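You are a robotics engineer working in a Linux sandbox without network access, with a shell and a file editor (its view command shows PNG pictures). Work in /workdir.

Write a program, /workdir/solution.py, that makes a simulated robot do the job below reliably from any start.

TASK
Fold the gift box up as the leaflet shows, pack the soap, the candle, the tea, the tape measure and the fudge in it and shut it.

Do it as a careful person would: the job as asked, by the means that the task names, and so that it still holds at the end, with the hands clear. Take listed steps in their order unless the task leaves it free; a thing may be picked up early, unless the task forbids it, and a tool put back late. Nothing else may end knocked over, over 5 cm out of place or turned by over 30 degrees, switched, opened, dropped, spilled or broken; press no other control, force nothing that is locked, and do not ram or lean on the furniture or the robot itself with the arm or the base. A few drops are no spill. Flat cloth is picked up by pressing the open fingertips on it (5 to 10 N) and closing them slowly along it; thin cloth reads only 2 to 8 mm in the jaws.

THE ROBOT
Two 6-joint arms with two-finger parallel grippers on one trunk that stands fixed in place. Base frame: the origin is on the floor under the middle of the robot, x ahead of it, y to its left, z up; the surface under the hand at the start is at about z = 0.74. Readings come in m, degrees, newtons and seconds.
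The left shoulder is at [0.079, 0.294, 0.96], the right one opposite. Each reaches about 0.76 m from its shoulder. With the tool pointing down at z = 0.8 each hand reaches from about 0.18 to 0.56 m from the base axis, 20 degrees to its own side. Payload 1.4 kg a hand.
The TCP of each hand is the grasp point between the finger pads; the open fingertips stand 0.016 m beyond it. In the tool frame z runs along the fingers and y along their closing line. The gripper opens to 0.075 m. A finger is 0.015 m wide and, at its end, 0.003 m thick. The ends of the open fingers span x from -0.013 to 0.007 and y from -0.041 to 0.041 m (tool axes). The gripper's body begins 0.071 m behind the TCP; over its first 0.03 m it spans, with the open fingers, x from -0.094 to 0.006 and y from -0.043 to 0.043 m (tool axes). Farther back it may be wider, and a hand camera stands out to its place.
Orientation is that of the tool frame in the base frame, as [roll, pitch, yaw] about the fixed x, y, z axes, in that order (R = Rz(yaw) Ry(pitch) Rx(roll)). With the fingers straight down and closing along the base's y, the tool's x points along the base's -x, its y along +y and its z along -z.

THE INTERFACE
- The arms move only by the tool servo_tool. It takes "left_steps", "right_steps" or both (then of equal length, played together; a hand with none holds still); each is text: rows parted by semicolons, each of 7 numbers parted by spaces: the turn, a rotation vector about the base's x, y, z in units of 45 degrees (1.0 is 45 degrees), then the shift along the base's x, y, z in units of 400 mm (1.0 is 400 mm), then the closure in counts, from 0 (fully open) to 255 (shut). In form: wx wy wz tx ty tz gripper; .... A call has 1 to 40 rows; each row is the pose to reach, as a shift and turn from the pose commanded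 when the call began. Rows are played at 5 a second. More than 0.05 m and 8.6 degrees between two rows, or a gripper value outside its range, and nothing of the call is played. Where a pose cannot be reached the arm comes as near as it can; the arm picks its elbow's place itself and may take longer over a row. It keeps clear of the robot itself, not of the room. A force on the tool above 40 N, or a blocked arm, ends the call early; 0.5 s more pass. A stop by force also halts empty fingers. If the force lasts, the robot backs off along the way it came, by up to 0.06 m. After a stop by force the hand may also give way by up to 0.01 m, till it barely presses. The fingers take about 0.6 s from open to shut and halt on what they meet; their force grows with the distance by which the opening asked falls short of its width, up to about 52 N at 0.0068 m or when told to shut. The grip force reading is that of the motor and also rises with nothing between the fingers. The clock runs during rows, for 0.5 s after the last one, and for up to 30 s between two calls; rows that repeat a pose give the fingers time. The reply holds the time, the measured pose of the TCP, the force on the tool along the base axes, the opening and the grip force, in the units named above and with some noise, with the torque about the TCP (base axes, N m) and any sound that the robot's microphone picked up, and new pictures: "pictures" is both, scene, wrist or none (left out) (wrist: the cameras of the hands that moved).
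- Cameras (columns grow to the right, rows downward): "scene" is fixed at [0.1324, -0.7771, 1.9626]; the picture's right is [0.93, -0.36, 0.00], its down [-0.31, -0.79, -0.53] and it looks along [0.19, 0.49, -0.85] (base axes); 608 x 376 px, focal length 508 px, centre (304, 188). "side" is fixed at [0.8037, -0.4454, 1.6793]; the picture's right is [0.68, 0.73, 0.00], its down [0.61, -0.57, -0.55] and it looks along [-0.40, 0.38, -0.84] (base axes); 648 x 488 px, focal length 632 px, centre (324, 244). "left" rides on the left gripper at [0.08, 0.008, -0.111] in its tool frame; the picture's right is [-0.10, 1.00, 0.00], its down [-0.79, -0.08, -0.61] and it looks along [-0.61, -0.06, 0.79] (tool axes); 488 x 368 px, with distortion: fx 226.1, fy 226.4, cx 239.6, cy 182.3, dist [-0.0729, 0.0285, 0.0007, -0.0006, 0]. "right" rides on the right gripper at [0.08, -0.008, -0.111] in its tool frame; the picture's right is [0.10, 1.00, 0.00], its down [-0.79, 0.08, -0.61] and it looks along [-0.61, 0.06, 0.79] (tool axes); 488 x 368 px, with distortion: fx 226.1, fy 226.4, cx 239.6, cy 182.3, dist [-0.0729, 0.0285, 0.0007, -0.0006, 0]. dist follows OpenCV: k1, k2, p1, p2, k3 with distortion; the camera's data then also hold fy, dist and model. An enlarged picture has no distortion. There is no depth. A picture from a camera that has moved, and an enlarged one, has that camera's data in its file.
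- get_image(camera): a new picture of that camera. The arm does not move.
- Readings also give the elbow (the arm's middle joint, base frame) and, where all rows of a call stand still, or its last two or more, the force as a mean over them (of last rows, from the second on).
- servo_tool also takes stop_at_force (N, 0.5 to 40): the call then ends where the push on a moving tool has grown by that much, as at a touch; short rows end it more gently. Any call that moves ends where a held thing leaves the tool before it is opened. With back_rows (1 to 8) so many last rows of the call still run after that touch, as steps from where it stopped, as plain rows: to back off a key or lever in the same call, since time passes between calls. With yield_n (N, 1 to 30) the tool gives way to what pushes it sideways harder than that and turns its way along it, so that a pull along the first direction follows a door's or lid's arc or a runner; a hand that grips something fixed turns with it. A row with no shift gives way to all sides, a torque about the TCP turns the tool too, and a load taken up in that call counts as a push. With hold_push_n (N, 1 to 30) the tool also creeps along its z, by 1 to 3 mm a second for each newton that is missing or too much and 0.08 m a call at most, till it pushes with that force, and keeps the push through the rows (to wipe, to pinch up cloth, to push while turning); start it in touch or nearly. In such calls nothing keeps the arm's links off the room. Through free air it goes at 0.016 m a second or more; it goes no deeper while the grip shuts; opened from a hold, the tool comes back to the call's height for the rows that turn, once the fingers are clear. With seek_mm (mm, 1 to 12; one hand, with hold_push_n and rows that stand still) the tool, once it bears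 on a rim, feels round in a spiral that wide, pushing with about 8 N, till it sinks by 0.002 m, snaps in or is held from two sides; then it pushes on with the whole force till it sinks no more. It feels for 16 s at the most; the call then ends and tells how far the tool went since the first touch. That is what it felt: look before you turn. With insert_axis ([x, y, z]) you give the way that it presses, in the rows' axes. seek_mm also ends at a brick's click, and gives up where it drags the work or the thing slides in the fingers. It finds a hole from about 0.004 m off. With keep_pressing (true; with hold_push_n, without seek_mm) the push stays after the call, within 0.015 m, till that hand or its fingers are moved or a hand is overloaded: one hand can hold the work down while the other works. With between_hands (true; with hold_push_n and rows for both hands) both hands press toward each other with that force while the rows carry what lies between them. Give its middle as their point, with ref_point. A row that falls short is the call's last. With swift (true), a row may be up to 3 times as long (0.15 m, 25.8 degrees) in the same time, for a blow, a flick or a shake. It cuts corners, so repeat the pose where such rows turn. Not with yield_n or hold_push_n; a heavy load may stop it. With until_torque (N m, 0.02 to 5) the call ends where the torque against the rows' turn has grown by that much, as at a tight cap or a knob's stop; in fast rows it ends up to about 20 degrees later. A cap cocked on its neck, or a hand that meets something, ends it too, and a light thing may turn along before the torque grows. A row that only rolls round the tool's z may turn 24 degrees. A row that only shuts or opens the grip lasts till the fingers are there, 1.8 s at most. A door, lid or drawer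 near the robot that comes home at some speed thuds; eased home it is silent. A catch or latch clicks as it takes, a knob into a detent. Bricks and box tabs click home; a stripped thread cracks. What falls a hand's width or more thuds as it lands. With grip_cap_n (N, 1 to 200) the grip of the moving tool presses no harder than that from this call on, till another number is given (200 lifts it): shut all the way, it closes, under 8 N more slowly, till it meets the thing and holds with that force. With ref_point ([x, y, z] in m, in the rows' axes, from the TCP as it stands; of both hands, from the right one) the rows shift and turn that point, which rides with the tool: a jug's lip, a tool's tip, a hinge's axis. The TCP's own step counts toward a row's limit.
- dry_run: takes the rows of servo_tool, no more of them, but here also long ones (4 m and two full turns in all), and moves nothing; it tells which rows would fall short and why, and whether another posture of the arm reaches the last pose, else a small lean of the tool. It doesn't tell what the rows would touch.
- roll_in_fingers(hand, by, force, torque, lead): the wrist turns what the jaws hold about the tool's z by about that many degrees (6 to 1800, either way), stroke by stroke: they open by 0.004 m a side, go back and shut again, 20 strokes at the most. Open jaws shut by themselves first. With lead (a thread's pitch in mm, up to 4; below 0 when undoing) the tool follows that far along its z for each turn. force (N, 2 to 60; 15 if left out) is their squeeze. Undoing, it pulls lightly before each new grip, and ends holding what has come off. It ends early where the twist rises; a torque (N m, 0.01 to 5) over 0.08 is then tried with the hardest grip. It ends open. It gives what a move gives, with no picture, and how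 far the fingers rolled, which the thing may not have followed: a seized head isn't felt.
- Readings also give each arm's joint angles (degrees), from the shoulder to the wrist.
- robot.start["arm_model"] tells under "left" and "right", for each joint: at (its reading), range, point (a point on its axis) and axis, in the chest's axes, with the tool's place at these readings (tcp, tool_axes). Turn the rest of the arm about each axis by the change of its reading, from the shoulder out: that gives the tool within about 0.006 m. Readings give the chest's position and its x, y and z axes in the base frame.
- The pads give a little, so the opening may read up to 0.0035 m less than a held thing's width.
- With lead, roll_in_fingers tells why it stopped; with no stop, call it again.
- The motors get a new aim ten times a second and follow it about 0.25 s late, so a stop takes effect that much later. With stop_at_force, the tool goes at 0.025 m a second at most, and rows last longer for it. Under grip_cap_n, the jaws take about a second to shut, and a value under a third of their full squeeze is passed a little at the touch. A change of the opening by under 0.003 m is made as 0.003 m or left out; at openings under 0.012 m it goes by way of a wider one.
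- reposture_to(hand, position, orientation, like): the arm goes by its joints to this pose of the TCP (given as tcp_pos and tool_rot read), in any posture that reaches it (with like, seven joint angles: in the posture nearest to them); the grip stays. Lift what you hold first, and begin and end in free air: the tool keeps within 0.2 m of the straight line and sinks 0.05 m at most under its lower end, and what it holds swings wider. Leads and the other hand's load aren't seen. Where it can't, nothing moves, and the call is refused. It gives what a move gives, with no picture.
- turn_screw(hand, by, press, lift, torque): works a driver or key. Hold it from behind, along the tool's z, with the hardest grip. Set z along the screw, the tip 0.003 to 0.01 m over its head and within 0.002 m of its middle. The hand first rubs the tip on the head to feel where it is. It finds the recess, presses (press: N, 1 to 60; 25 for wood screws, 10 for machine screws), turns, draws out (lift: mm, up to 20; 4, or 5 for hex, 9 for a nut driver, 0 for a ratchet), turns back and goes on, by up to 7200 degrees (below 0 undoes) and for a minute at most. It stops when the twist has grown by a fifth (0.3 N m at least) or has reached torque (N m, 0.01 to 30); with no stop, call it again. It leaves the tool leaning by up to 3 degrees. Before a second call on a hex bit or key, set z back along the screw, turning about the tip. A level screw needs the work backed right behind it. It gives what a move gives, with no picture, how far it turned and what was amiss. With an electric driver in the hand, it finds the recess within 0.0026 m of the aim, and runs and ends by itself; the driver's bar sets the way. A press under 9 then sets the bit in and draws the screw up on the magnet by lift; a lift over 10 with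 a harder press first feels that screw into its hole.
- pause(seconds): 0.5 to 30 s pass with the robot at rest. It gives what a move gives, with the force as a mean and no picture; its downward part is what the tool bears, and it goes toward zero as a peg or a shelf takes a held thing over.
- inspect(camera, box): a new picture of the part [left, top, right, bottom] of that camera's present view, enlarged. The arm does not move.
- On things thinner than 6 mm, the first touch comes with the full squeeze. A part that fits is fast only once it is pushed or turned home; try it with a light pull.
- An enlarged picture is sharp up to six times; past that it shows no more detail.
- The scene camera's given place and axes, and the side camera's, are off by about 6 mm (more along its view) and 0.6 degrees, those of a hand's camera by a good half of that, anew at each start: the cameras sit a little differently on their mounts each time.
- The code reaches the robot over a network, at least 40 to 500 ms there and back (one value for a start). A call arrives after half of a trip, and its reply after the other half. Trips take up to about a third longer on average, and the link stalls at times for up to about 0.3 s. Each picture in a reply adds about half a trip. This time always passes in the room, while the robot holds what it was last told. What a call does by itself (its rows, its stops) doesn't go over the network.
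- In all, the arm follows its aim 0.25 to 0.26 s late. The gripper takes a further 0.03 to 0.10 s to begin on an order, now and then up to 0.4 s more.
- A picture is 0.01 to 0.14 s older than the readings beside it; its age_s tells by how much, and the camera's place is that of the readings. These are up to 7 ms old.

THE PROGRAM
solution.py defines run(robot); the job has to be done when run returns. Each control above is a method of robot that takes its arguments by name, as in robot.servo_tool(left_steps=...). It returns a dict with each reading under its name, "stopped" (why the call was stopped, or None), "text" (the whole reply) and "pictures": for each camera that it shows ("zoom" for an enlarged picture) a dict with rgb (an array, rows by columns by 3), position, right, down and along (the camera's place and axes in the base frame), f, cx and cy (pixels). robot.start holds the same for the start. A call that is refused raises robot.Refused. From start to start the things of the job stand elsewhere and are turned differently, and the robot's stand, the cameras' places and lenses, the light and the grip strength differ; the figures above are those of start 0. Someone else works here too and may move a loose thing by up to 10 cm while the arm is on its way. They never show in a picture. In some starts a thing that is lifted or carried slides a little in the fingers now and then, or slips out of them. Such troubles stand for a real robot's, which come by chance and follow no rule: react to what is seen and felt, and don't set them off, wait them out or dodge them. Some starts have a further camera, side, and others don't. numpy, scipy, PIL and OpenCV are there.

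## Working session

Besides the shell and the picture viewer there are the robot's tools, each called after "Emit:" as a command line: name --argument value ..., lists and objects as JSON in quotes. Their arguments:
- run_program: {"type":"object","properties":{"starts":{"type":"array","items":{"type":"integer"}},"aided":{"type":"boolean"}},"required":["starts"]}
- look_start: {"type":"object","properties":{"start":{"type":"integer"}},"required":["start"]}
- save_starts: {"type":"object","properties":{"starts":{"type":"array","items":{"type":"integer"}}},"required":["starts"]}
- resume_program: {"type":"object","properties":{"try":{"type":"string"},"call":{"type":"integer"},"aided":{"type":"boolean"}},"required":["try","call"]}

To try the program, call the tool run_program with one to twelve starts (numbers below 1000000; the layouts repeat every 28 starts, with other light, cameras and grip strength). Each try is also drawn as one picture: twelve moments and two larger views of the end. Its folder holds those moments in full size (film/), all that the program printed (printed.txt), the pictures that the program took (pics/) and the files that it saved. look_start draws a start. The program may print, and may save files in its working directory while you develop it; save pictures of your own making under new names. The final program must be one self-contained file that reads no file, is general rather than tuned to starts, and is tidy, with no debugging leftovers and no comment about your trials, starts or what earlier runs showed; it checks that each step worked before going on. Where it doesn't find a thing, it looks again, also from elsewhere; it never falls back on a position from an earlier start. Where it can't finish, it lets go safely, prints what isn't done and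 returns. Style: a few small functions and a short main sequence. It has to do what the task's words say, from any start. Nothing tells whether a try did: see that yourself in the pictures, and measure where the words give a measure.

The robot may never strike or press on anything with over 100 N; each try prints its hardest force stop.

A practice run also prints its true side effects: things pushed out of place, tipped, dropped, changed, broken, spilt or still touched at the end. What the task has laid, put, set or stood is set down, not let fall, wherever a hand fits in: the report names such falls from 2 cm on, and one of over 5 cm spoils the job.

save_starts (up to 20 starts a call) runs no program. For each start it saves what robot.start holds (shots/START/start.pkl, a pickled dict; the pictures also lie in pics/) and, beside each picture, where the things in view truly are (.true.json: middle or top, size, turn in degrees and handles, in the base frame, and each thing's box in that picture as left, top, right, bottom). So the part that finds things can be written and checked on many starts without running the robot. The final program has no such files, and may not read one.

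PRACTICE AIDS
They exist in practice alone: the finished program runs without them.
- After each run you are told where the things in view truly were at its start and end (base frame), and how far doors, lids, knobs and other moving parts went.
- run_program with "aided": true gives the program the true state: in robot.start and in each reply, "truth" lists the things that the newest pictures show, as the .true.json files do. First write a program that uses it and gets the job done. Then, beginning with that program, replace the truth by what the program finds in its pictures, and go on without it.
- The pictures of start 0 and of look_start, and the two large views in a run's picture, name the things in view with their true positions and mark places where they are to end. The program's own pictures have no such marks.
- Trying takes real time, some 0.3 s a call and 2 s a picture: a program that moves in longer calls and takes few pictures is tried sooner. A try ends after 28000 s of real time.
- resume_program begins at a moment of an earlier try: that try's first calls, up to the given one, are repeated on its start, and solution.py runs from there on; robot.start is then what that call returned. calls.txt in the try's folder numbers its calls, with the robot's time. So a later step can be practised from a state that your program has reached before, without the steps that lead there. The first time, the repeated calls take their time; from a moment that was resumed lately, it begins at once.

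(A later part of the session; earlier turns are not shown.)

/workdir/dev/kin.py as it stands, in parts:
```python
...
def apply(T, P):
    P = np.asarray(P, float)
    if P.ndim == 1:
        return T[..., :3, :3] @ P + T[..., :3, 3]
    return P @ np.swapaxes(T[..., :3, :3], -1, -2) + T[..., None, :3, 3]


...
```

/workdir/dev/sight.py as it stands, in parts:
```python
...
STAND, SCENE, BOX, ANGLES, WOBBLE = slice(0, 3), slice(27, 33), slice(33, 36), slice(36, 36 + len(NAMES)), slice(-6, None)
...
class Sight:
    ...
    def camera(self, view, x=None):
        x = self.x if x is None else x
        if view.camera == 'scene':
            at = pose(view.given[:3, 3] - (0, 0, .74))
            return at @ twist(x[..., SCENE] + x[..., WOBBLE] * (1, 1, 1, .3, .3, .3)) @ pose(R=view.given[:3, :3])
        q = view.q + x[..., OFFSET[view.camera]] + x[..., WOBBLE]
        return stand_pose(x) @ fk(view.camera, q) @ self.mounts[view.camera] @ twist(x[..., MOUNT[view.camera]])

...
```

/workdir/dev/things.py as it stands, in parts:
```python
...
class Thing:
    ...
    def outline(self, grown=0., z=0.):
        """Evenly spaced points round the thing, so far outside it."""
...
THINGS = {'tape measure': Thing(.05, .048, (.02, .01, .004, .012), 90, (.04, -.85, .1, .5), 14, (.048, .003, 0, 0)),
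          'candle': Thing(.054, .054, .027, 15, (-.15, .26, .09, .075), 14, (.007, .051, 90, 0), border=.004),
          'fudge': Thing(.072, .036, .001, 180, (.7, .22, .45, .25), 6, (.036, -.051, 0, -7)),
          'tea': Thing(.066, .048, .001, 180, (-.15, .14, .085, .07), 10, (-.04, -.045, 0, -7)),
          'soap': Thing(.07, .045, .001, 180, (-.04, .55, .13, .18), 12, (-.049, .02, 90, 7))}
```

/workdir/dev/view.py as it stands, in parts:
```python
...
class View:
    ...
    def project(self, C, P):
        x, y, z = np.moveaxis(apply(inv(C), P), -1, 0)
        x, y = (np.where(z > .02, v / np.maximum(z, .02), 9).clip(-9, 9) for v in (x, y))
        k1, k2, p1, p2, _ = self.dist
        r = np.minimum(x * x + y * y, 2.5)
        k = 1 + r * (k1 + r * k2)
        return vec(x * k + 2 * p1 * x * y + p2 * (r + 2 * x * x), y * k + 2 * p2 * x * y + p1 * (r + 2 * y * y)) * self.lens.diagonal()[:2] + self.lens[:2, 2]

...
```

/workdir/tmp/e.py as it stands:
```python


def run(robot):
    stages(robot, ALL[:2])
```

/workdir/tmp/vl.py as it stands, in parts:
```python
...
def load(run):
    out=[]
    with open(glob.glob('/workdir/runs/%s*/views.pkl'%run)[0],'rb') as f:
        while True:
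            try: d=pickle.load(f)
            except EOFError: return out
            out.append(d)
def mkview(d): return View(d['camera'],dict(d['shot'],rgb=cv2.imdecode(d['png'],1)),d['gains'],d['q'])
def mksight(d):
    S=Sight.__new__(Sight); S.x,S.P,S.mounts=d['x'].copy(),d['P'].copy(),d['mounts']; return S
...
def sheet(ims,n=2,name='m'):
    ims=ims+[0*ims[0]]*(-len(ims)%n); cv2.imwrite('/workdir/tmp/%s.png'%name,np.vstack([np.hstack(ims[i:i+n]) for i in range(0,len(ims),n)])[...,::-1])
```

Emit:
run_program --starts '[2,4,5,6,7,25,9,10]' --aided true

```text
start 2: the program ran to its end; ended at 199 s after 101 calls; force stops 1, the hardest at 40 N; side effects: none; picture: runs/068_start2/film.png
truly, at the start (base frame, m): gift box middle [0.548, 0.108, 0.741], turned 154.0 degrees; soap middle [0.561, 0.434, 0.75], turned -79.0 degrees; gift box inside top [0.547, 0.107, 0.743], turned 154.0 degrees; candle middle [0.529, 0.333, 0.75], turned -179.0 degrees; tea middle [0.461, 0.45, 0.75], turned 66.0 degrees; tape measure middle [0.502, -0.271, 0.749], turned -123.0 degrees; fudge middle [0.723, -0.326, 0.75], turned 108.0 degrees; gift box lid flap middle [0.402, -0.192, 0.741], turned to 0.0 degrees (shut 90.0, open 0.0); gift box right front ear middle [0.5, 0.262, 0.741], turned to -0.0 degrees (shut 90.0, open 0.0); gift box lid middle [0.448, -0.096, 0.741], turned to 0.0 degrees (shut 90.0, open 0.0)
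truly, at the end (base frame, m): gift box middle [0.548, 0.108, 0.741], turned 154.0 degrees; soap middle [0.508, 0.549, 0.75], turned 53.0 degrees; gift box inside top [0.547, 0.107, 0.743], turned 154.0 degrees; candle middle [0.457, 0.469, 0.75], turned 33.0 degrees; tea middle [0.412, 0.551, 0.75], turned 29.0 degrees; tape measure middle [0.396, -0.556, 0.749], turned -119.0 degrees; fudge middle [0.707, -0.332, 0.758], turned 104.0 degrees; gift box left lid wing middle [0.538, -0.143, 0.741], turned to 0.0 degrees (shut 90.0, open 0.0); gift box left back ear middle [0.597, -0.045, 0.741], turned to 0.0 degrees (shut 90.0, open 0.0); gift box lid flap middle [0.402, -0.192, 0.741], turned to 0.0 degrees (shut 90.0, open 0.0); gift box lid middle [0.448, -0.096, 0.741], turned to 0.0 degrees (shut 90.0, open 0.0); gift box back wall middle [0.497, 0.004, 0.741], turned to -0.0 degrees (shut 90.0, open 0.0); gift box left side middle [0.648, 0.059, 0.741], turned to 0.0 degrees (shut 90.0, open 0.0); gift box right lid wing middle [0.356, -0.055, 0.741], turned to 0.0 degrees (shut 90.0, open 0.0)
truly, parts that move: gift box lid flap turns from 90 (shut) to 0 (open) degrees: 0 at the start, 0 to 0 on the way, 0 at the end; gift box right front ear turns from 90 (shut) to 0 (open) degrees: -0 at the start, -0 to -0 on the way, -0 at the end; gift box lid turns from 90 (shut) to 0 (open) degrees: 0 at the start, 0 to 0 on the way, 0 at the end; gift box right side turns from 90 (shut) to 0 (open) degrees: 0 at the start, 0 to 0 on the way, 0 at the end; gift box right lid wing turns from 90 (shut) to 0 (open) degrees: 0 at the start, 0 to 0 on the way, 0 at the end; gift box left lid wing turns from 90 (shut) to 0 (open) degrees: 0 at the start, 0 to 0 on the way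, 0 at the end; gift box right back ear turns from 90 (shut) to 0 (open) degrees: 0 at the start, 0 to 0 on the way, 0 at the end; gift box front wall turns from 90 (shut) to 0 (open) degrees: -0 at the start, -0 to -0 on the way, -0 at the end

start 4: the program ran to its end; ended at 286 s after 125 calls; force stops 0; side effects: none; picture: runs/068_start4/film.png
truly, at the start (base frame, m): gift box middle [0.444, 0.082, 0.741], turned -149.0 degrees; soap middle [0.673, 0.398, 0.75], turned -88.0 degrees; gift box inside top [0.445, 0.08, 0.743], turned -149.0 degrees; candle middle [0.528, 0.436, 0.75], turned 18.0 degrees; tea middle [0.317, 0.33, 0.75], turned -117.0 degrees; tape measure middle [0.51, -0.372, 0.749], turned 36.0 degrees; fudge middle [0.316, -0.167, 0.75], turned 99.0 degrees; gift box right side middle [0.349, 0.024, 0.741], turned to -0.0 degrees (shut 90.0, open 0.0); gift box right back ear middle [0.409, -0.075, 0.741], turned to 0.0 degrees (shut 90.0, open 0.0); gift box right front ear middle [0.289, 0.125, 0.741], turned to -0.0 degrees (shut 90.0, open 0.0); gift box back wall middle [0.505, -0.018, 0.741], turned to 0.0 degrees (shut 90.0, open 0.0); gift box right lid wing middle [0.477, -0.168, 0.741], turned to 0.0 degrees (shut 90.0, open 0.0); gift box front wall middle [0.384, 0.181, 0.741], turned to -0.0 degrees (shut 90.0, open 0.0); gift box wall top middle [0.37, 0.205, 0.741], turned to 0.0 degrees (shut 90.0, open 0.0); gift box inner wall middle [0.356, 0.229, 0.741], turned to 0.0 degrees (shut 90.0, open 0.0); gift box lid middle [0.562, -0.113, 0.741], turned to -0.0 degrees (shut 90.0, open 0.0)
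truly, at the end (base frame, m): gift box middle [0.444, 0.082, 0.741], turned -149.0 degrees; soap middle [0.535, 0.569, 0.75], turned -148.0 degrees; gift box inside top [0.445, 0.08, 0.743], turned -149.0 degrees; candle middle [0.309, 0.556, 0.75], turned 37.0 degrees; tea middle [0.414, 0.563, 0.75], turned -149.0 degrees; tape measure middle [0.319, -0.518, 0.749], turned -30.0 degrees; fudge middle [0.416, -0.522, 0.75], turned 151.0 degrees; gift box left front ear middle [0.479, 0.24, 0.742], turned to -0.0 degrees (shut 90.0, open 0.0); gift box inner wall middle [0.356, 0.229, 0.741], turned to 0.0 degrees (shut 90.0, open 0.0); gift box wall top middle [0.37, 0.205, 0.741], turned to 0.0 degrees (shut 90.0, open 0.0); gift box front wall middle [0.384, 0.181, 0.741], turned to -0.0 degrees (shut 90.0, open 0.0); gift box left side middle [0.54, 0.139, 0.741], turned to -0.0 degrees (shut 90.0, open 0.0)
truly, parts that move: gift box right side turns from 90 (shut) to 0 (open) degrees: -0 at the start, -0 to -0 on the way, -0 at the end; gift box right back ear turns from 90 (shut) to 0 (open) degrees: 0 at the start, 0 to 0 on the way, 0 at the end; gift box right front ear turns from 90 (shut) to 0 (open) degrees: -0 at the start, -0 to -0 on the way, -0 at the end; gift box back wall turns from 90 (shut) to 0 (open) degrees: 0 at the start, 0 to 0 on the way, 0 at the end; gift box right lid wing turns from 90 (shut) to 0 (open) degrees: 0 at the start, 0 to 0 on the way, 0 at the end; gift box front wall turns from 90 (shut) to 0 (open) degrees: -0 at the start, -0 to -0 on the way, -0 at the end; gift box wall top turns from 90 (shut) to 0 (open) degrees: 0 at the start, 0 to 0 on the way, 0 at the end; gift box inner wall turns from 90 (shut) to 0 (open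) degrees: 0 at the start, 0 to 0 on the way, 0 at the end

start 5: the program ran to its end; ended at 279 s after 133 calls; force stops 0; side effects: none; picture: runs/068_start5/film.png
truly, at the start (base frame, m): gift box middle [0.519, -0.098, 0.741], turned -17.0 degrees; soap middle [0.387, 0.142, 0.75], turned -124.0 degrees; gift box inside top [0.52, -0.096, 0.743], turned -17.0 degrees; candle middle [0.553, 0.358, 0.75], turned 23.0 degrees; tea middle [0.772, 0.263, 0.75], turned -95.0 degrees; tape measure middle [0.445, -0.361, 0.749], turned 173.0 degrees; fudge middle [0.471, -0.449, 0.75], turned -72.0 degrees; gift box left front ear middle [0.379, -0.178, 0.741], turned to -0.0 degrees (shut 90.0, open 0.0); gift box left side middle [0.413, -0.066, 0.741], turned to 0.0 degrees (shut 90.0, open 0.0); gift box front wall middle [0.486, -0.209, 0.741], turned to -0.0 degrees (shut 90.0, open 0.0); gift box wall top middle [0.478, -0.236, 0.741], turned to -0.0 degrees (shut 90.0, open 0.0); gift box inner wall middle [0.47, -0.262, 0.741], turned to 0.0 degrees (shut 90.0, open 0.0); gift box left back ear middle [0.446, 0.045, 0.741], turned to 0.0 degrees (shut 90.0, open 0.0); gift box right front ear middle [0.592, -0.242, 0.741], turned to -0.0 degrees (shut 90.0, open 0.0); gift box back wall middle [0.553, 0.014, 0.741], turned to -0.0 degrees (shut 90.0, open 0.0); gift box right side middle [0.626, -0.13, 0.741], turned to 0.0 degrees (shut 90.0, open 0.0)
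truly, at the end (base frame, m): gift box middle [0.519, -0.098, 0.741], turned -17.0 degrees; soap middle [0.351, 0.559, 0.77], turned -150.0 degrees; gift box inside top [0.52, -0.096, 0.743], turned -17.0 degrees; candle middle [0.354, 0.557, 0.75], turned 52.0 degrees; tea middle [0.681, 0.272, 0.764], turned -94.0 degrees; tape measure middle [0.452, -0.554, 0.749], turned 152.0 degrees; fudge middle [0.357, -0.551, 0.75], turned -29.0 degrees
truly, parts that move: gift box left front ear turns from 90 (shut) to 0 (open) degrees: -0 at the start, -0 to -0 on the way, -0 at the end; gift box left side turns from 90 (shut) to 0 (open) degrees: 0 at the start, 0 to 0 on the way, 0 at the end; gift box front wall turns from 90 (shut) to 0 (open) degrees: -0 at the start, -0 to -0 on the way, -0 at the end; gift box wall top turns from 90 (shut) to 0 (open) degrees: -0 at the start, -0 to -0 on the way, -0 at the end; gift box inner wall turns from 90 (shut) to 0 (open) degrees: 0 at the start, 0 to 0 on the way, 0 at the end; gift box left back ear turns from 90 (shut) to 0 (open) degrees: 0 at the start, 0 to 0 on the way, 0 at the end; gift box right front ear turns from 90 (shut) to 0 (open) degrees: -0 at the start, -0 to -0 on the way, -0 at the end; gift box back wall turns from 90 (shut) to 0 (open) degrees: -0 at the start, -0 to -0 on the way, -0 at the end

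start 6: the program ran to its end; ended at 371 s after 210 calls; force stops 0; side effects: none; picture: runs/068_start6/film.png
truly, at the start (base frame, m): gift box middle [0.475, 0.12, 0.741], turned 156.0 degrees; soap middle [0.416, 0.468, 0.75], turned -36.0 degrees; gift box inside top [0.474, 0.118, 0.743], turned 156.0 degrees; candle middle [0.592, 0.562, 0.75], turned -60.0 degrees; tea middle [0.753, 0.336, 0.75], turned 39.0 degrees; tape measure middle [0.434, -0.286, 0.749], turned -128.0 degrees; fudge middle [0.572, -0.341, 0.75], turned 95.0 degrees; gift box lid flap middle [0.341, -0.186, 0.741], turned to 0.0 degrees (shut 90.0, open 0.0); gift box left lid wing middle [0.475, -0.132, 0.741], turned to 0.0 degrees (shut 90.0, open 0.0); gift box right front ear middle [0.42, 0.272, 0.741], turned to -0.0 degrees (shut 90.0, open 0.0); gift box lid middle [0.384, -0.088, 0.741], turned to 0.0 degrees (shut 90.0, open 0.0)
truly, at the end (base frame, m): gift box middle [0.475, 0.12, 0.741], turned 156.0 degrees; soap middle [0.468, 0.554, 0.75], turned 30.0 degrees; gift box inside top [0.474, 0.118, 0.743], turned 156.0 degrees; candle middle [0.367, 0.554, 0.75], turned -35.0 degrees; tea middle [0.753, 0.336, 0.75], turned 39.0 degrees; tape measure middle [0.434, -0.286, 0.749], turned -128.0 degrees; fudge middle [0.572, -0.341, 0.75], turned 95.0 degrees
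truly, parts that move: gift box lid flap turns from 90 (shut) to 0 (open) degrees: 0 at the start, 0 to 0 on the way, 0 at the end; gift box left lid wing turns from 90 (shut) to 0 (open) degrees: 0 at the start, 0 to 0 on the way, 0 at the end; gift box right front ear turns from 90 (shut) to 0 (open) degrees: -0 at the start, -0 to -0 on the way, -0 at the end; gift box lid turns from 90 (shut) to 0 (open) degrees: 0 at the start, 0 to 0 on the way, 0 at the end; gift box right side turns from 90 (shut) to 0 (open) degrees: 0 at the start, 0 to 0 on the way, 0 at the end; gift box front wall turns from 90 (shut) to 0 (open) degrees: -0 at the start, -0 to -0 on the way, -0 at the end; gift box wall top turns from 90 (shut) to 0 (open) degrees: -0 at the start, -0 to -0 on the way, -0 at the end; gift box inner wall turns from 90 (shut) to 0 (open) degrees: 0 at the start, 0 to 0 on the way, 0 at the end

start 7: the program ran to its end; ended at 297 s after 159 calls; force stops 0; side effects: none; picture: runs/068_start7/film.png
truly, at the start (base frame, m): gift box middle [0.442, 0.101, 0.741], turned -4.0 degrees; soap middle [0.36, 0.45, 0.75], turned 153.0 degrees; gift box inside top [0.443, 0.103, 0.743], turned -4.0 degrees; candle middle [0.269, 0.243, 0.75], turned -145.0 degrees; tea middle [0.62, 0.418, 0.75], turned 2.0 degrees; tape measure middle [0.436, -0.398, 0.749], turned 7.0 degrees; fudge middle [0.495, -0.316, 0.75], turned -62.0 degrees; gift box left back ear middle [0.341, 0.225, 0.741], turned to 0.0 degrees (shut 90.0, open 0.0); gift box left side middle [0.332, 0.11, 0.741], turned to 0.0 degrees (shut 90.0, open 0.0); gift box back wall middle [0.452, 0.217, 0.741], turned to -0.0 degrees (shut 90.0, open 0.0); gift box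 left lid wing middle [0.36, 0.339, 0.741], turned to 0.0 degrees (shut 90.0, open 0.0); gift box lid middle [0.46, 0.327, 0.741], turned to 0.0 degrees (shut 90.0, open 0.0); gift box left front ear middle [0.323, -0.008, 0.741], turned to -0.0 degrees (shut 90.0, open 0.0); gift box right back ear middle [0.562, 0.208, 0.741], turned to 0.0 degrees (shut 90.0, open 0.0); gift box front wall middle [0.433, -0.015, 0.741], turned to -0.0 degrees (shut 90.0, open 0.0); gift box right side middle [0.553, 0.092, 0.741], turned to 0.0 degrees (shut 90.0, open 0.0)
truly, at the end (base frame, m): gift box middle [0.442, 0.101, 0.741], turned -4.0 degrees; soap middle [0.27, 0.556, 0.75], turned -119.0 degrees; gift box inside top [0.443, 0.103, 0.743], turned -4.0 degrees; candle middle [0.269, 0.243, 0.75], turned -145.0 degrees; tea middle [0.362, 0.563, 0.75], turned 31.0 degrees; fudge middle [0.365, -0.516, 0.75], turned -29.0 degrees; gift box lid flap middle [0.468, 0.434, 0.741], turned to 0.0 degrees (shut 90.0, open 0.0); gift box left lid wing middle [0.36, 0.339, 0.741], turned to 0.0 degrees (shut 90.0, open 0.0)
truly, parts that move: gift box left back ear turns from 90 (shut) to 0 (open) degrees: 0 at the start, 0 to 0 on the way, 0 at the end; gift box left side turns from 90 (shut) to 0 (open) degrees: 0 at the start, 0 to 0 on the way, 0 at the end; gift box back wall turns from 90 (shut) to 0 (open) degrees: -0 at the start, -0 to -0 on the way, -0 at the end; gift box left lid wing turns from 90 (shut) to 0 (open) degrees: 0 at the start, 0 to 0 on the way, 0 at the end; gift box lid turns from 90 (shut) to 0 (open) degrees: 0 at the start, 0 to 0 on the way, 0 at the end; gift box left front ear turns from 90 (shut) to 0 (open) degrees: -0 at the start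, -0 to -0 on the way, -0 at the end; gift box right back ear turns from 90 (shut) to 0 (open) degrees: 0 at the start, 0 to 0 on the way, 0 at the end; gift box front wall turns from 90 (shut) to 0 (open) degrees: -0 at the start, -0 to -0 on the way, -0 at the end

start 25: the program ran to its end; ended at 266 s after 125 calls; force stops 0; side effects: none; picture: runs/068_start25/film.png
truly, at the start (base frame, m): gift box middle [0.5, -0.05, 0.741], turned -165.0 degrees; soap middle [0.436, 0.2, 0.75], turned 74.0 degrees; gift box inside top [0.501, -0.051, 0.743], turned -165.0 degrees; candle middle [0.508, 0.364, 0.75], turned -154.0 degrees; tea middle [0.652, 0.126, 0.75], turned 173.0 degrees; tape measure middle [0.412, -0.434, 0.749], turned 176.0 degrees; fudge middle [0.693, -0.452, 0.75], turned 98.0 degrees; gift box right side middle [0.393, -0.079, 0.741], turned to 0.0 degrees (shut 90.0, open 0.0); gift box right back ear middle [0.424, -0.191, 0.741], turned to 0.0 degrees (shut 90.0, open 0.0); gift box right front ear middle [0.362, 0.034, 0.741], turned to -0.0 degrees (shut 90.0, open 0.0); gift box right lid wing middle [0.464, -0.299, 0.741], turned to 0.0 degrees (shut 90.0, open 0.0); gift box back wall middle [0.531, -0.162, 0.741], turned to -0.0 degrees (shut 90.0, open 0.0); gift box front wall middle [0.469, 0.062, 0.741], turned to -0.0 degrees (shut 90.0, open 0.0); gift box wall top middle [0.462, 0.089, 0.741], turned to -0.0 degrees (shut 90.0, open 0.0); gift box lid middle [0.561, -0.269, 0.741], turned to 0.0 degrees (shut 90.0, open 0.0); gift box inner wall middle [0.455, 0.116, 0.741], turned to 0.0 degrees (shut 90.0, open 0.0)
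truly, at the end (base frame, m): gift box middle [0.5, -0.05, 0.741], turned -165.0 degrees; soap middle [0.504, 0.552, 0.75], turned -151.0 degrees; gift box inside top [0.501, -0.051, 0.743], turned -165.0 degrees; candle middle [0.409, 0.559, 0.75], turned -124.0 degrees; tea middle [0.61, 0.553, 0.75], turned -150.0 degrees; tape measure middle [0.4, -0.56, 0.749], turned 150.0 degrees; fudge middle [0.503, -0.565, 0.75], turned 149.0 degrees; gift box lid flap middle [0.589, -0.371, 0.741], turned to 0.0 degrees (shut 90.0, open 0.0); gift box right lid wing middle [0.464, -0.299, 0.741], turned to 0.0 degrees (shut 90.0, open 0.0); gift box lid middle [0.561, -0.269, 0.741], turned to 0.0 degrees (shut 90.0, open 0.0); gift box left lid wing middle [0.659, -0.245, 0.741], turned to 0.0 degrees (shut 90.0, open 0.0); gift box right back ear middle [0.424, -0.191, 0.741], turned to 0.0 degrees (shut 90.0, open 0.0); gift box back wall middle [0.531, -0.162, 0.741], turned to -0.0 degrees (shut 90.0, open 0.0)
truly, parts that move: gift box right side turns from 90 (shut) to 0 (open) degrees: 0 at the start, 0 to 0 on the way, 0 at the end; gift box right back ear turns from 90 (shut) to 0 (open) degrees: 0 at the start, 0 to 0 on the way, 0 at the end; gift box right front ear turns from 90 (shut) to 0 (open) degrees: -0 at the start, -0 to -0 on the way, -0 at the end; gift box right lid wing turns from 90 (shut) to 0 (open) degrees: 0 at the start, 0 to 0 on the way, 0 at the end; gift box back wall turns from 90 (shut) to 0 (open) degrees: -0 at the start, -0 to -0 on the way, -0 at the end; gift box front wall turns from 90 (shut) to 0 (open) degrees: -0 at the start, -0 to -0 on the way, -0 at the end; gift box wall top turns from 90 (shut) to 0 (open) degrees: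 -0 at the start, -0 to -0 on the way, -0 at the end; gift box lid turns from 90 (shut) to 0 (open) degrees: 0 at the start, 0 to 0 on the way, 0 at the end

start 9: the program ran to its end; ended at 206 s after 111 calls; force stops 0; side effects: none; picture: runs/068_start9/film.png
truly, at the start (base frame, m): gift box middle [0.444, 0.094, 0.741], turned -162.0 degrees; soap middle [0.428, 0.338, 0.75], turned -156.0 degrees; gift box inside top [0.445, 0.092, 0.743], turned -162.0 degrees; candle middle [0.647, 0.34, 0.75], turned -106.0 degrees; tea middle [0.467, 0.443, 0.75], turned -174.0 degrees; tape measure middle [0.32, -0.241, 0.749], turned -99.0 degrees; fudge middle [0.573, -0.307, 0.75], turned 162.0 degrees; gift box right back ear middle [0.375, -0.051, 0.741], turned to 0.0 degrees (shut 90.0, open 0.0); gift box right side middle [0.339, 0.059, 0.741], turned to 0.0 degrees (shut 90.0, open 0.0); gift box right lid wing middle [0.42, -0.157, 0.741], turned to 0.0 degrees (shut 90.0, open 0.0); gift box right front ear middle [0.302, 0.17, 0.741], turned to -0.0 degrees (shut 90.0, open 0.0); gift box back wall middle [0.481, -0.017, 0.741], turned to -0.0 degrees (shut 90.0, open 0.0); gift box lid middle [0.515, -0.122, 0.741], turned to 0.0 degrees (shut 90.0, open 0.0); gift box front wall middle [0.408, 0.204, 0.741], turned to -0.0 degrees (shut 90.0, open 0.0); gift box wall top middle [0.399, 0.231, 0.741], turned to -0.0 degrees (shut 90.0, open 0.0); gift box inner wall middle [0.391, 0.257, 0.741], turned to 0.0 degrees (shut 90.0, open 0.0)
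truly, at the end (base frame, m): gift box middle [0.444, 0.094, 0.741], turned -162.0 degrees; soap middle [0.342, 0.46, 0.75], turned -151.0 degrees; gift box inside top [0.445, 0.092, 0.743], turned -162.0 degrees; candle middle [0.421, 0.549, 0.75], turned -81.0 degrees; tea middle [0.321, 0.552, 0.75], turned -120.0 degrees; tape measure middle [0.4, -0.561, 0.749], turned -121.0 degrees; fudge middle [0.306, -0.559, 0.75], turned 120.0 degrees; gift box lid flap middle [0.549, -0.223, 0.741], turned to 0.0 degrees (shut 90.0, open 0.0); gift box right lid wing middle [0.42, -0.157, 0.741], turned to 0.0 degrees (shut 90.0, open 0.0)
truly, parts that move: gift box right back ear turns from 90 (shut) to 0 (open) degrees: 0 at the start, 0 to 0 on the way, 0 at the end; gift box right side turns from 90 (shut) to 0 (open) degrees: 0 at the start, 0 to 0 on the way, 0 at the end; gift box right lid wing turns from 90 (shut) to 0 (open) degrees: 0 at the start, 0 to 0 on the way, 0 at the end; gift box right front ear turns from 90 (shut) to 0 (open) degrees: -0 at the start, -0 to -0 on the way, -0 at the end; gift box back wall turns from 90 (shut) to 0 (open) degrees: -0 at the start, -0 to -0 on the way, -0 at the end; gift box lid turns from 90 (shut) to 0 (open) degrees: 0 at the start, 0 to 0 on the way, 0 at the end; gift box front wall turns from 90 (shut) to 0 (open) degrees: -0 at the start, -0 to -0 on the way, -0 at the end; gift box wall top turns from 90 (shut) to 0 (open) degrees: -0 at the start, -0 to -0 on the way, -0 at the end

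start 10: the program ran to its end; ended at 390 s after 158 calls; force stops 0; side effects: none; picture: runs/068_start10/film.png
truly, at the start (base frame, m): gift box middle [0.531, 0.075, 0.741], turned 153.0 degrees; soap middle [0.416, 0.338, 0.75], turned 52.0 degrees; gift box inside top [0.53, 0.073, 0.743], turned 153.0 degrees; candle middle [0.667, 0.327, 0.75], turned -81.0 degrees; tea middle [0.563, 0.348, 0.75], turned -1.0 degrees; tape measure middle [0.517, -0.313, 0.749], turned -168.0 degrees; fudge middle [0.736, -0.309, 0.75], turned 160.0 degrees; gift box right lid wing middle [0.335, -0.083, 0.741], turned to 0.0 degrees (shut 90.0, open 0.0); gift box lid middle [0.426, -0.127, 0.741], turned to 0.0 degrees (shut 90.0, open 0.0); gift box right side middle [0.432, 0.126, 0.741], turned to 0.0 degrees (shut 90.0, open 0.0); gift box lid flap middle [0.377, -0.221, 0.741], turned to 0.0 degrees (shut 90.0, open 0.0); gift box right front ear middle [0.486, 0.23, 0.741], turned to -0.0 degrees (shut 90.0, open 0.0); gift box right back ear middle [0.379, 0.023, 0.741], turned to 0.0 degrees (shut 90.0, open 0.0); gift box back wall middle [0.477, -0.028, 0.741], turned to -0.0 degrees (shut 90.0, open 0.0); gift box left lid wing middle [0.514, -0.176, 0.741], turned to 0.0 degrees (shut 90.0, open 0.0); gift box front wall middle [0.584, 0.178, 0.741], turned to -0.0 degrees (shut 90.0, open 0.0)
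truly, at the end (base frame, m): gift box middle [0.531, 0.075, 0.741], turned 153.0 degrees; soap middle [0.517, 0.56, 0.75], turned 30.0 degrees; gift box inside top [0.53, 0.073, 0.743], turned 153.0 degrees; candle middle [0.594, 0.534, 0.75], turned -76.0 degrees; tea middle [0.408, 0.552, 0.75], turned 29.0 degrees; tape measure middle [0.405, -0.558, 0.749], turned 151.0 degrees; fudge middle [0.526, -0.573, 0.75], turned 148.0 degrees; gift box inner wall middle [0.61, 0.227, 0.741], turned to 0.0 degrees (shut 90.0, open 0.0); gift box right front ear middle [0.486, 0.23, 0.741], turned to -0.0 degrees (shut 90.0, open 0.0); gift box wall top middle [0.597, 0.203, 0.741], turned to -0.0 degrees (shut 90.0, open 0.0); gift box front wall middle [0.584, 0.178, 0.741], turned to -0.0 degrees (shut 90.0, open 0.0); gift box left front ear middle [0.683, 0.128, 0.741], turned to -0.0 degrees (shut 90.0, open 0.0); gift box right side middle [0.432, 0.126, 0.741], turned to 0.0 degrees (shut 90.0, open 0.0)
truly, parts that move: gift box right lid wing turns from 90 (shut) to 0 (open) degrees: 0 at the start, 0 to 0 on the way, 0 at the end; gift box lid turns from 90 (shut) to 0 (open) degrees: 0 at the start, 0 to 0 on the way, 0 at the end; gift box right side turns from 90 (shut) to 0 (open) degrees: 0 at the start, 0 to 0 on the way, 0 at the end; gift box lid flap turns from 90 (shut) to 0 (open) degrees: 0 at the start, 0 to 0 on the way, 0 at the end; gift box right front ear turns from 90 (shut) to 0 (open) degrees: -0 at the start, -0 to -0 on the way, -0 at the end; gift box right back ear turns from 90 (shut) to 0 (open) degrees: 0 at the start, 0 to 0 on the way, 0 at the end; gift box back wall turns from 90 (shut) to 0 (open) degrees: -0 at the start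, -0 to -0 on the way, -0 at the end; gift box left lid wing turns from 90 (shut) to 0 (open) degrees: 0 at the start, 0 to 0 on the way, 0 at the end
```

```bash
cd /workdir; for d in runs/068*; do echo $d; grep -v "cal \|tips\|NOTE\|sees\|above\|CHECK" $d/out.txt | cut -c1-130 | tail -n +6; done | head -150
```

```text
runs/068_start10
time 92.7 edge 0.352 -684,692 box 535,75 153
park tea left 9.7 412,560
[40 100s] tea moved 1,-1,0 err -2,2,1 z 750
[42 110s] picked tea  | l 96,-261,8 d -2,-2,-2 F 2,1,1 w 0.0 f 0
[45 114s] tea moved -47,74,-5 err -3,0,1 z 750
park tea left 10.7 412,560
[47 118s] tea moved 0,-0,0 err -3,-0,1 z 750
[49 126s] picked tea  | l 171,-305,9 d -2,-2,-0 F 3,2,1 w 47.0 f 12
  held tea 0.84 -4,2 7
[56 138s] down  | l 328,-370,9 d 0,6,0 F 0,0,4 w 47.0 f 12
[59 143s] tea moved -2,-4,-1 err -2,4,0 z 750
park soap left 6.8 517,560
[61 148s] soap moved 2,-2,-0 err -1,1,1 z 750
[63 156s] picked soap  | l 220,-181,12 d -3,1,2 F 2,1,1 w 44.6 f 14
  held soap 0.94 -3,1 1
[70 168s] down  | l 239,-423,12 d 2,1,2 F 1,-0,0 w 44.6 f 14
[73 172s] soap moved 3,0,0 err -4,4,1 z 750
park candle left 1.4 622,560
[75 177s] candle moved 83,-130,-4 err 130,73,7 z 750
park tape measure right 11.7 412,-560
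[78 192s] tape measure moved 2,-1,3 err -3,2,1 z 749
[80 200s] picked tape measure  | r -164,351,5 d 3,-1,-3 F 0,1,3 w 48.8 f 12
  held tape measure 0.75 -1,-4 3
[87 211s] down  | r -182,616,4 d 2,-1,-4 F -0,0,0 w 48.8 f 12
[90 216s] tape measure moved 0,0,2 err -8,-1,2 z 749
park fudge right -1.6 517,-560
[92 223s] fudge moved 1,1,-1 err -1,-4,1 z 750
[94 231s] picked fudge  | r -345,245,11 d 1,-2,-2 F 3,2,0 w 36.2 f 7
  held fudge 0.77 -16,0 0
[101 245s] down  | r -279,574,11 d 0,2,-1 F -0,-1,1 w 36.2 f 7
[104 250s] fudge moved 14,-2,-2 err 0,-5,0 z 750
draw candle score 24.3 -63,49,0
[107 263s] candle moved 28,-10,1 err 144,99,-7 z 750
draw candle score 13.7 -63,49,0
[109 268s] candle moved -3,2,-3 err 142,96,5 z 750
[113 278s] on top  | l -155,-222,7 d 5,-1,-13 F 1,1,3 w 0.0 f 39
[114 282s] drawn  | l -72,-231,8 d 9,6,-12 F -6,0,1 w 0.0 f 39
[116 285s] candle moved -60,77,7 err -3,-4,-4 z 750
park candle left 1.4 622,560
[118 292s] candle moved 87,-131,4 err 134,74,1 z 750
draw candle score 23.9 -63,49,0
[120 298s] candle moved 26,-12,-2 err 145,99,-2 z 750
draw candle score 13.4 -63,49,0
[122 303s] candle moved -3,3,6 err 142,96,5 z 750
[126 313s] on top  | l -156,-224,6 d 4,-2,-14 F 5,2,6 w 0.0 f 34
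[127 317s] drawn  | l -78,-232,7 d 3,5,-13 F -5,1,2 w 0.0 f 34
[129 320s] candle moved -38,90,-3 err -3,-4,2 z 750
park candle left 1.4 622,560
[131 328s] candle moved 72,-141,5 err 135,73,7 z 750
draw candle score 24.0 -63,49,0
[133 334s] candle moved 26,-12,3 err 145,100,-5 z 750
draw candle score 12.9 -63,49,0
[135 338s] candle moved -3,3,7 err 142,96,2 z 750
[139 348s] on top  | l -156,-223,7 d 3,1,-13 F 3,1,4 w 0.0 f 35
[140 352s] drawn  | l -74,-234,8 d 7,5,-12 F -5,1,1 w 0.0 f 34
[142 356s] candle moved -18,96,-2 err -3,-4,-1 z 750
park candle left 1.4 622,560
[144 363s] candle moved 5,-0,2 err -4,1,2 z 750
[146 370s] picked candle  | l -6,-288,11 d -1,2,-1 F 2,2,1 w 52.6 f 9
  held candle 0.71 30,12 6
[153 383s] down  | l 156,-439,11 d 1,1,-1 F -0,-1,1 w 52.6 f 9
[156 387s] candle moved -32,-8,-3 err -4,-3,-2 z 750
Traceback (most recent call last):
  File "solution.py", line 1853, in stages
    step(g); checkpoint(g, name)
    ~~~~^^^
  File "solution.py", line 1618, in clear_table
    return look_at_box(job, job.front)
  File "solution.py", line 1875, in look_at_box
    _look_at_box(job, hand, turned, slid); _TAG[0] = None
    ~~~~~~~~~~~~^^^^^^^^^^^^^^^^^^^^^^^^^
  File "solution.py", line 1046, in look_at_box
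    job.seen = sight.follow(views, turned)
               ~~~~~~~~~~~~^^^^^^^^^^^^^^^
  File "solution.py", line 618, in follow
    self.absorb(view, [part for name in turned for part in family(name)])
    ~~~~~~~~~~~^^^^^^^^^^^^^^^^^^^^^^^^^^^^^^^^^^^^^^^^^^^^^^^^^^^^^^^^^^
  File "solution.py", line 567, in absorb
    miss, found = edge_near(view, uv, out, reach)
                  ~~~~~~~~~^^^^^^^^^^^^^^^^^^^^^^
  File "solution.py", line 634, in edge_near
    teal, yellow, green = np.moveaxis(sample(view.maps, uv[:, None] + s[:, None] * out[:, None]), -1, 0)
                                      ~~~~~~^^^^^^^^^^^^^^^^^^^^^^^^^^^^^^^^^^^^^^^^^^^^^^^^^^^^
  File "solution.py", line 449, in sample
    values = cv2.remap(image, flat, None, cv2.INTER_LINEAR)
cv2.error: OpenCV(4.12.0) /io/opencv/modules/imgproc/src/imgwarp.cpp:1703: error: (-215:Assertion failed) !_map1.empty() in functi


runs/068_start2
time 76.9 edge 0.344 -628,744 box 545,111 154
park tea left 11.6 404,560
[40 81s] tea moved 2,3,0 err 4,4,-0 z 750
[42 88s] picked tea  | l 233,-270,6 d 1,2,-2 F -0,-0,3 w 47.2 f 12
  held tea 0.83 2,3 8
[49 97s] down  | l 320,-340,6 d -2,1,-2 F 0,1,1 w 47.2 f 11
[52 101s] tea moved -1,-4,0 err 0,3,1 z 750
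park soap left 1.8 509,560
[54 105s] soap moved 0,-2,-0 err -3,-2,1 z 750
[56 112s] picked soap  | l 136,-300,6 d 1,-0,-4 F 1,2,2 w 45.2 f 14
  held soap 0.86 8,3 23
[63 123s] down  | l 233,-380,8 d 1,2,-2 F -1,0,0 w 45.2 f 14
[66 127s] soap moved -10,0,23 err 2,4,-0 z 750
park candle left 4.9 449,470
[68 132s] candle moved -1,-0,-4 err 1,-3,-4 z 750
[70 138s] picked candle  | l 119,-194,6 d 0,2,-2 F 1,1,3 w 52.4 f 14
  held candle 1.00 1,3 3
[76 151s] down  | l 243,-288,8 d -1,-2,-0 F -1,1,2 w 52.4 f 14
[79 154s] candle moved -2,-1,-5 err -0,2,7 z 750
park tape measure right 11.6 404,-560
[82 165s] tape measure moved 3,-1,1 err 2,0,-1 z 749
[84 171s] picked tape measure  | r -121,362,4 d 4,-0,-4 F 1,-0,3 w 47.7 f 13
  held tape measure 0.85 6,0 3
[91 180s] down  | r -153,663,7 d 3,-2,-1 F -0,0,1 w 47.7 f 14
[94 184s] tape measure moved -7,2,3 err -0,1,1 z 749
draw fudge score 33.4 -80,0,0
[96 189s] fudge moved -3,1,-5 err 2,1,0 z 750
[100 197s] on top  | r -331,299,22 d -5,-4,2 F -0,0,9 w 0.0 f 39
TROUBLE stopped in row 5 (right hand): the force on the tool passed its limit at 40 N (the readings are from after the stop); the 
[101 199s]   | r -299,318,2 d 0,0,0 F 3,1,-1 w 0.0 f 0
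runs/068_start25
time 83.0 edge 0.340 -736,640 box 496,-47 -164
park tape measure right 11.6 400,-560
[40 88s] tape measure moved 2,-2,2 err 5,1,-1 z 749
[42 95s] picked tape measure  | r 190,345,4 d 0,-3,-4 F -2,-0,4 w 47.6 f 14
  held tape measure 0.74 3,-0 -12
[49 104s] down  | r 237,463,9 d 1,-1,1 F -0,1,1 w 47.6 f 13
[52 108s] tape measure moved -2,1,2 err 6,2,1 z 749
park candle left 11.6 400,560
[55 122s] candle moved -2,1,1 err -2,-2,4 z 750
[57 128s] picked candle  | l -115,-402,4 d 2,-1,-4 F 1,-0,4 w 52.2 f 14
  held candle 0.99 4,-0 2
[64 137s] down  | l -71,-614,9 d 1,-4,1 F 0,1,1 w 52.2 f 14
[67 141s] candle moved -2,3,3 err -3,2,6 z 750
park soap left 8.2 490,560
[69 149s] soap moved 1,-2,1 err 2,-0,0 z 750
[71 156s] picked soap  | l -5,-261,7 d -1,-1,-2 F -0,-2,3 w 44.6 f 15
  held soap 0.88 -3,-1 -0
[78 170s] down  | l -159,-582,6 d -0,2,-3 F -1,-0,0 w 44.6 f 14
[81 174s] soap moved 1,3,0 err -2,-2,0 z 750
park fudge right -7.0 505,-560
[84 183s] fudge moved 16,-1,-3 err -1,6,1 z 750
park tea left 1.9 595,560
[87 195s] tea moved -2,2,-1 err 3,-3,0 z 750
[89 201s] picked tea  | l -191,-134,11 d -0,0,-1 F 1,-0,1 w 46.9 f 11
  held tea 0.85 1,1 -0
[96 212s] down  | l -262,-555,12 d -0,0,0 F -1,0,1 w 46.9 f 11
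[99 217s] tea moved -1,-2,0 err -0,-0,-1 z 750
draw fudge score 35.3 -80,-5,0
[102 225s] fudge moved -0,-0,-1 err -1,6,-1 z 750
```

```bash
cd /workdir; for s in 5 6 7; do echo == $s; grep -v "cal \|tips\|NOTE\|above\|CHECK\|^  File\|^    \|found" runs/068_start$s/out.txt | cut -c1-110 | head -44 | tail -n +2 | awk '!/sees/ || /sees.* .* .* /' ; done | head -130
```

```text
== 5
park fudge right 11.5 360,-560
  sees tape measure 0.54 fudge 0.95
[40 81s] fudge moved 1,-1,-0 err 1,-6,-0 z 750
[42 91s] picked fudge  | r 51,-352,5 d -1,1,-3 F 1,-1,1 w 0.0 f 16
  sees tape measure 0.46 fudge 0.96
[45 95s] fudge moved 18,-60,5 err -2,-3,-0 z 750
park fudge right 11.5 360,-560
  sees tape measure 0.39 fudge 0.94
[47 98s] fudge moved 1,-1,0 err -1,-4,-0 z 750
[49 105s] picked fudge  | r 10,-405,3 d -4,-1,-5 F -0,1,3 w 35.9 f 7
  held fudge 0.92 6,0 -1
[56 115s] down  | r -30,-484,6 d -4,1,-2 F -1,0,0 w 35.9 f 7
  sees tape measure 0.95 fudge 0.98
[59 119s] fudge moved -8,0,1 err -5,-4,-0 z 750
park tape measure right 9.1 450,-560
  sees tape measure 0.96 tea 0.43
[61 127s] tape measure moved 4,0,5 err 3,3,1 z 749
[63 134s] picked tape measure  | r 2,-275,4 d -1,1,-4 F -1,-1,2 w 48.3 f 11
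  held tape measure 0.64 1,0 -6
[70 144s] down  | r 64,-459,7 d -1,1,-1 F 1,0,0 w 48.3 f 11
  sees tape measure 0.96 fudge 0.96 soap 0.81
[73 147s] tape measure moved -2,-1,3 err 4,5,1 z 749
park candle left 11.5 360,560
[76 164s] candle moved -3,-0,3 err 2,0,7 z 750
[78 170s] picked candle  | l -101,447,4 d -1,-1,-4 F -1,-0,3 w 52.1 f 16
  held candle 0.79 -0,2 -3
[85 180s] down  | l -346,582,6 d -2,-3,-2 F -0,0,1 w 52.1 f 16
[88 184s] candle moved -5,-3,-7 err 3,-0,1 z 750
park soap left 8.1 450,560
  sees candle 0.94 tea 0.33 soap 0.97
[90 189s] soap moved 19,1,-11 err -1,0,0 z 750
park soap left 11.5 360,560
  sees candle 0.84 tea 0.49 soap 0.99
[92 192s] soap moved 0,-1,-0 err -1,1,0 z 750
[94 199s] picked soap  | l -197,191,6 d -2,-1,-2 F -0,1,3 w 44.8 f 14
  held soap 0.89 2,1 1
[101 210s] down  | l -350,580,25 d -3,-3,17 F 1,-1,10 w 44.8 f 15
[104 214s] soap moved 2,2,1 err -11,-2,1 z 770
draw tea score 20.6 -75,27,0
  sees candle 0.58 tea 0.91
== 6
park candle left 8.4 350,560
  sees candle 0.69 tea 0.75
[40 84s] candle moved -5,-3,6 err -4,0,4 z 750
[42 91s] picked candle  | l 78,-455,9 d 2,-1,-2 F 3,2,1 w 52.0 f 14
  held candle 0.62 -1,1 -0
[49 101s] down  | l 280,-355,11 d -0,0,0 F -1,-1,2 w 52.0 f 14
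  sees candle 0.87 soap 0.99
[52 105s] candle moved 2,-2,-7 err -4,2,-2 z 750
park soap left 7.7 455,560
  sees tape measure 0.54 candle 0.56 fudge 0.82 tea 0.56 soap 0.98
[54 109s] soap moved 1,2,-0 err -6,1,-1 z 750
[56 116s] picked soap  | l 203,-295,5 d 2,1,-4 F 1,0,3 w 44.5 f 14
  held soap 0.89 5,-0 -0
[63 126s] down  | l 190,-392,6 d 1,2,-3 F -0,1,0 w 44.5 f 14
  sees candle 0.33 tea 0.81 soap 0.98
[66 130s] soap moved -3,0,0 err -1,5,0 z 750
park tea left -4.8 545,560
[80 151s] tea moved 6,-8,2 err 1,2,-1 z 750
park tea left -10.2 560,560
[83 160s] tea moved -12,8,-1 err -10,10,-2 z 750
park tea left -3.7 545,560
[97 179s] tea moved 11,-9,2 err 0,1,-0 z 750
park tea left -11.1 545,560
[100 188s] tea moved -11,9,-2 err -11,10,-2 z 750
park tea left -3.7 545,560
[114 207s] tea moved 12,-9,2 err 1,0,-1 z 750
park tea left -10.8 560,560
[117 216s] tea moved -13,10,1 err -11,11,0 z 750
park tea left -3.9 545,560
[131 236s] tea moved 11,-10,-1 err 0,1,-1 z 750
park tea left -10.7 560,560
[134 245s] tea moved -11,9,2 err -10,10,1 z 750
park tea left -4.5 545,560
[148 264s] tea moved 10,-9,-2 err -1,1,-1 z 750
== 7
park candle left 6.7 276,560
[40 80s] candle moved -117,-10,3 err -390,-385,-2 z 750
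park candle left 8.5 276,560
[42 84s] candle moved -86,11,5 err -324,-441,3 z 750
park candle left 9.5 276,560
[56 105s] candle moved 207,-25,-8 err -497,-324,-5 z 750
park candle left 6.7 276,560
[59 112s] candle moved -103,-18,-1 err -402,-367,-6 z 750
park candle left 8.5 276,560
[61 116s] candle moved -104,9,5 err -323,-435,-1 z 750
park candle left 9.5 276,560
[75 136s] candle moved 200,-8,-8 err -490,-326,6 z 750
park candle left 6.7 276,560
[78 144s] candle moved -125,-26,7 err -377,-384,-2 z 750
park candle left 8.5 276,560
[80 149s] candle moved -81,25,4 err -321,-448,3 z 750
park candle left 9.5 276,560
[94 170s] candle moved 267,-39,-4 err -541,-291,-1 z 750
park soap left 11.0 291,560
  sees fudge 0.53 soap 0.99
[97 178s] soap moved 1,3,1 err 4,2,1 z 750
[99 185s] picked soap  | l -112,342,6 d -1,-1,-2 F 1,-0,4 w 44.7 f 13
  held soap 0.90 2,0 -1
[106 197s] down  | l -209,441,7 d -4,-6,-1 F 1,-1,0 w 44.7 f 12
  sees candle 0.62 soap 0.99
[109 201s] soap moved -10,1,-1 err 4,-4,-0 z 750
park tea left 5.4 381,560
[111 205s] tea moved -2,2,1 err -7,4,1 z 750
[113 212s] picked tea  | l 144,332,8 d -4,0,-3 F -3,0,1 w 47.3 f 11
  held tea 0.90 8,-0 0
[120 222s] down  | l -123,452,10 d -2,-1,-1 F -0,-0,0 w 47.3 f 11
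  sees candle 0.76 tea 0.98
[123 226s] tea moved -5,1,0 err -6,3,1 z 750
```

```bash
cd /workdir; cat > tmp/t2.py <<'E'
exec(open('/workdir/tmp/vl.py').read())
ims=[]
def show(run,n,name,T=None,nxt=1):
    V=load(run); k=[i for i,d in enumerate(V) if d['n']==n][0]; d=V[k]; v=mkview(d); S=mksight(V[max(k,20)]); S.x[WOBBLE]=0
    im=cv2.imdecode(d['png'],1).copy(); T=V[max(k+1,20)]['things'][name]
    for p in v.project(S.camera(v),apply(T,THINGS[name].outline(0,.02))): cv2.circle(im,tuple(int(a) for a in p),1,(255,0,0),-1)
    ims.append(cv2.resize(im,(488,368)))
show('068_start10',75,'candle'); show('068_start7',11,'candle'); show('068_start7',40,'candle'); show('068_start6',69,'tea'); show('068_start6',83,'tea'); show('068_start10',153-3,'candle')
sheet(ims,3)
E
grep -c . runs/068_start7/calls.txt; sed -n '9,12p' runs/068_start7/calls.txt;  grep "get_image" runs/068_start6/calls.txt | sed -n '26,29p';  grep "get_image" runs/068_start10/calls.txt | tail -4; python3 tmp/t2.py
```

```text
159
9 8.9 s get_image
10 11.1 s servo_tool
11 11.3 s get_image
12 16.0 s servo_tool
68 133.3 s get_image
71 142.3 s get_image
72 142.5 s get_image
74 144.8 s get_image
144 363.3 s get_image
149 375.7 s get_image
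156 387.8 s get_image
158 389.5 s get_imageTraceback (most recent call last):
  File "/workdir/tmp/t2.py", line 8, in <module>
    show('068_start10',75,'candle'); show('068_start7',11,'candle'); show('068_start7',40,'candle'); show('068_start6',69,'tea'); show('068_start6',83,'tea'); show('068_start10',153-3,'candle')
                                                                                                     ~~~~^^^^^^^^^^^^^^^^^^^^^^^
  File "/workdir/tmp/t2.py", line 4, in show
    V=load(run); k=[i for i,d in enumerate(V) if d['n']==n][0]; d=V[k]; v=mkview(d); S=mksight(V[max(k,20)]); S.x[WOBBLE]=0
                   ~~~~~~~~~~~~~~~~~~~~~~~~~~~~~~~~~~~~~~~~^^^
IndexError: list index out of range
```

View /workdir/tmp/m.png

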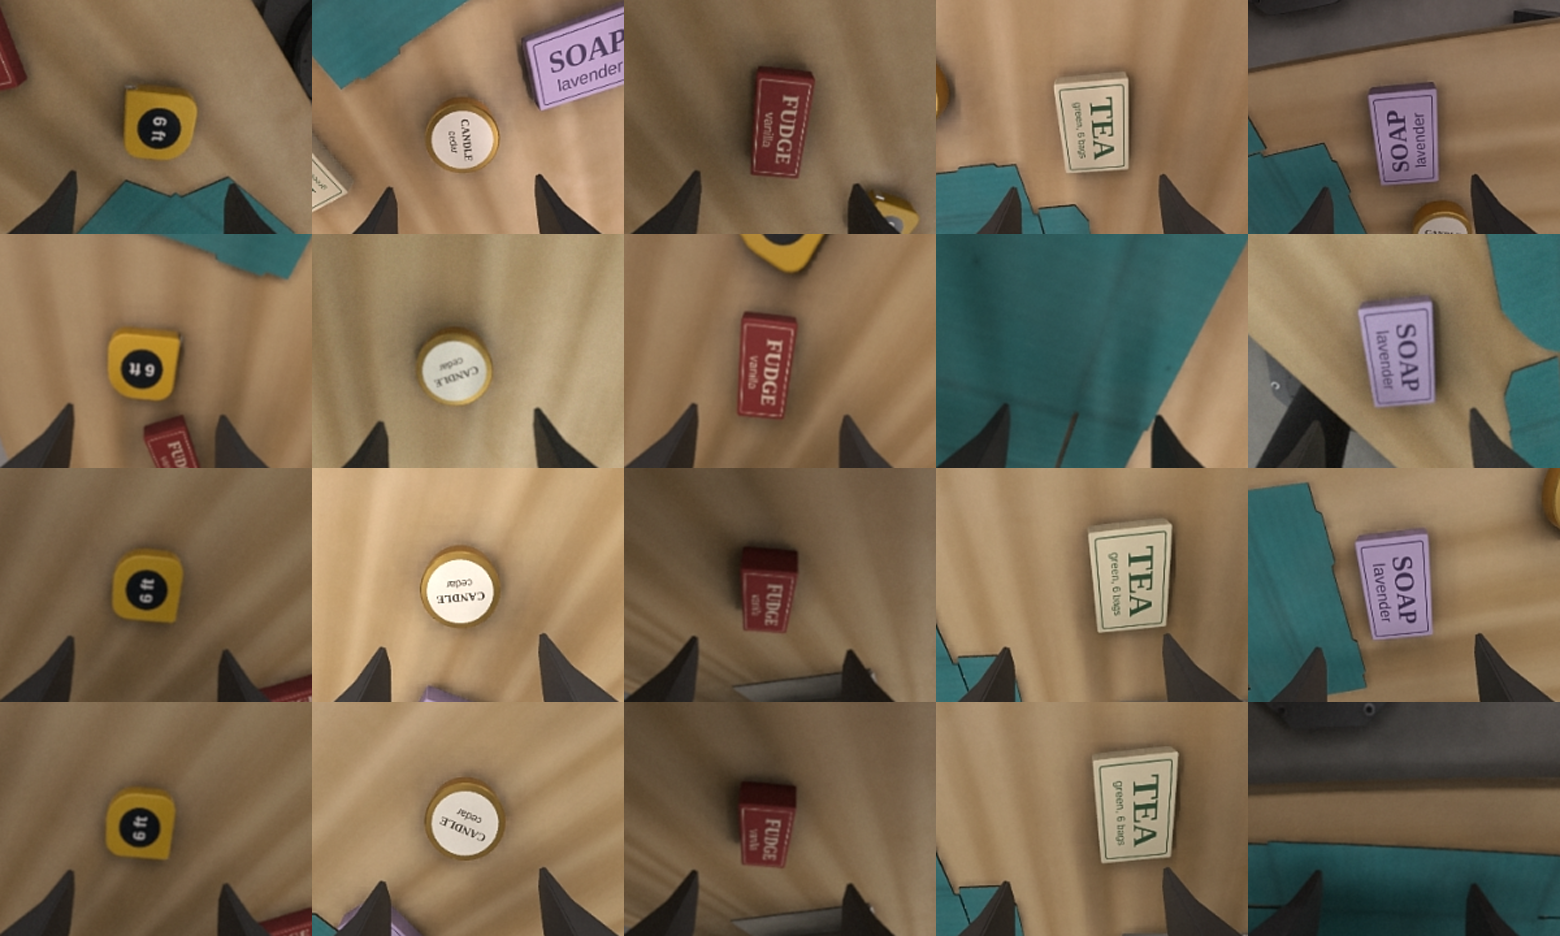

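```bash
cd /workdir; sed -i "s/'068_start6',69/'068_start6',68/; s/153-3/149/" tmp/t2.py; python3 tmp/t2.py && echo ok
```

```text
ok
```

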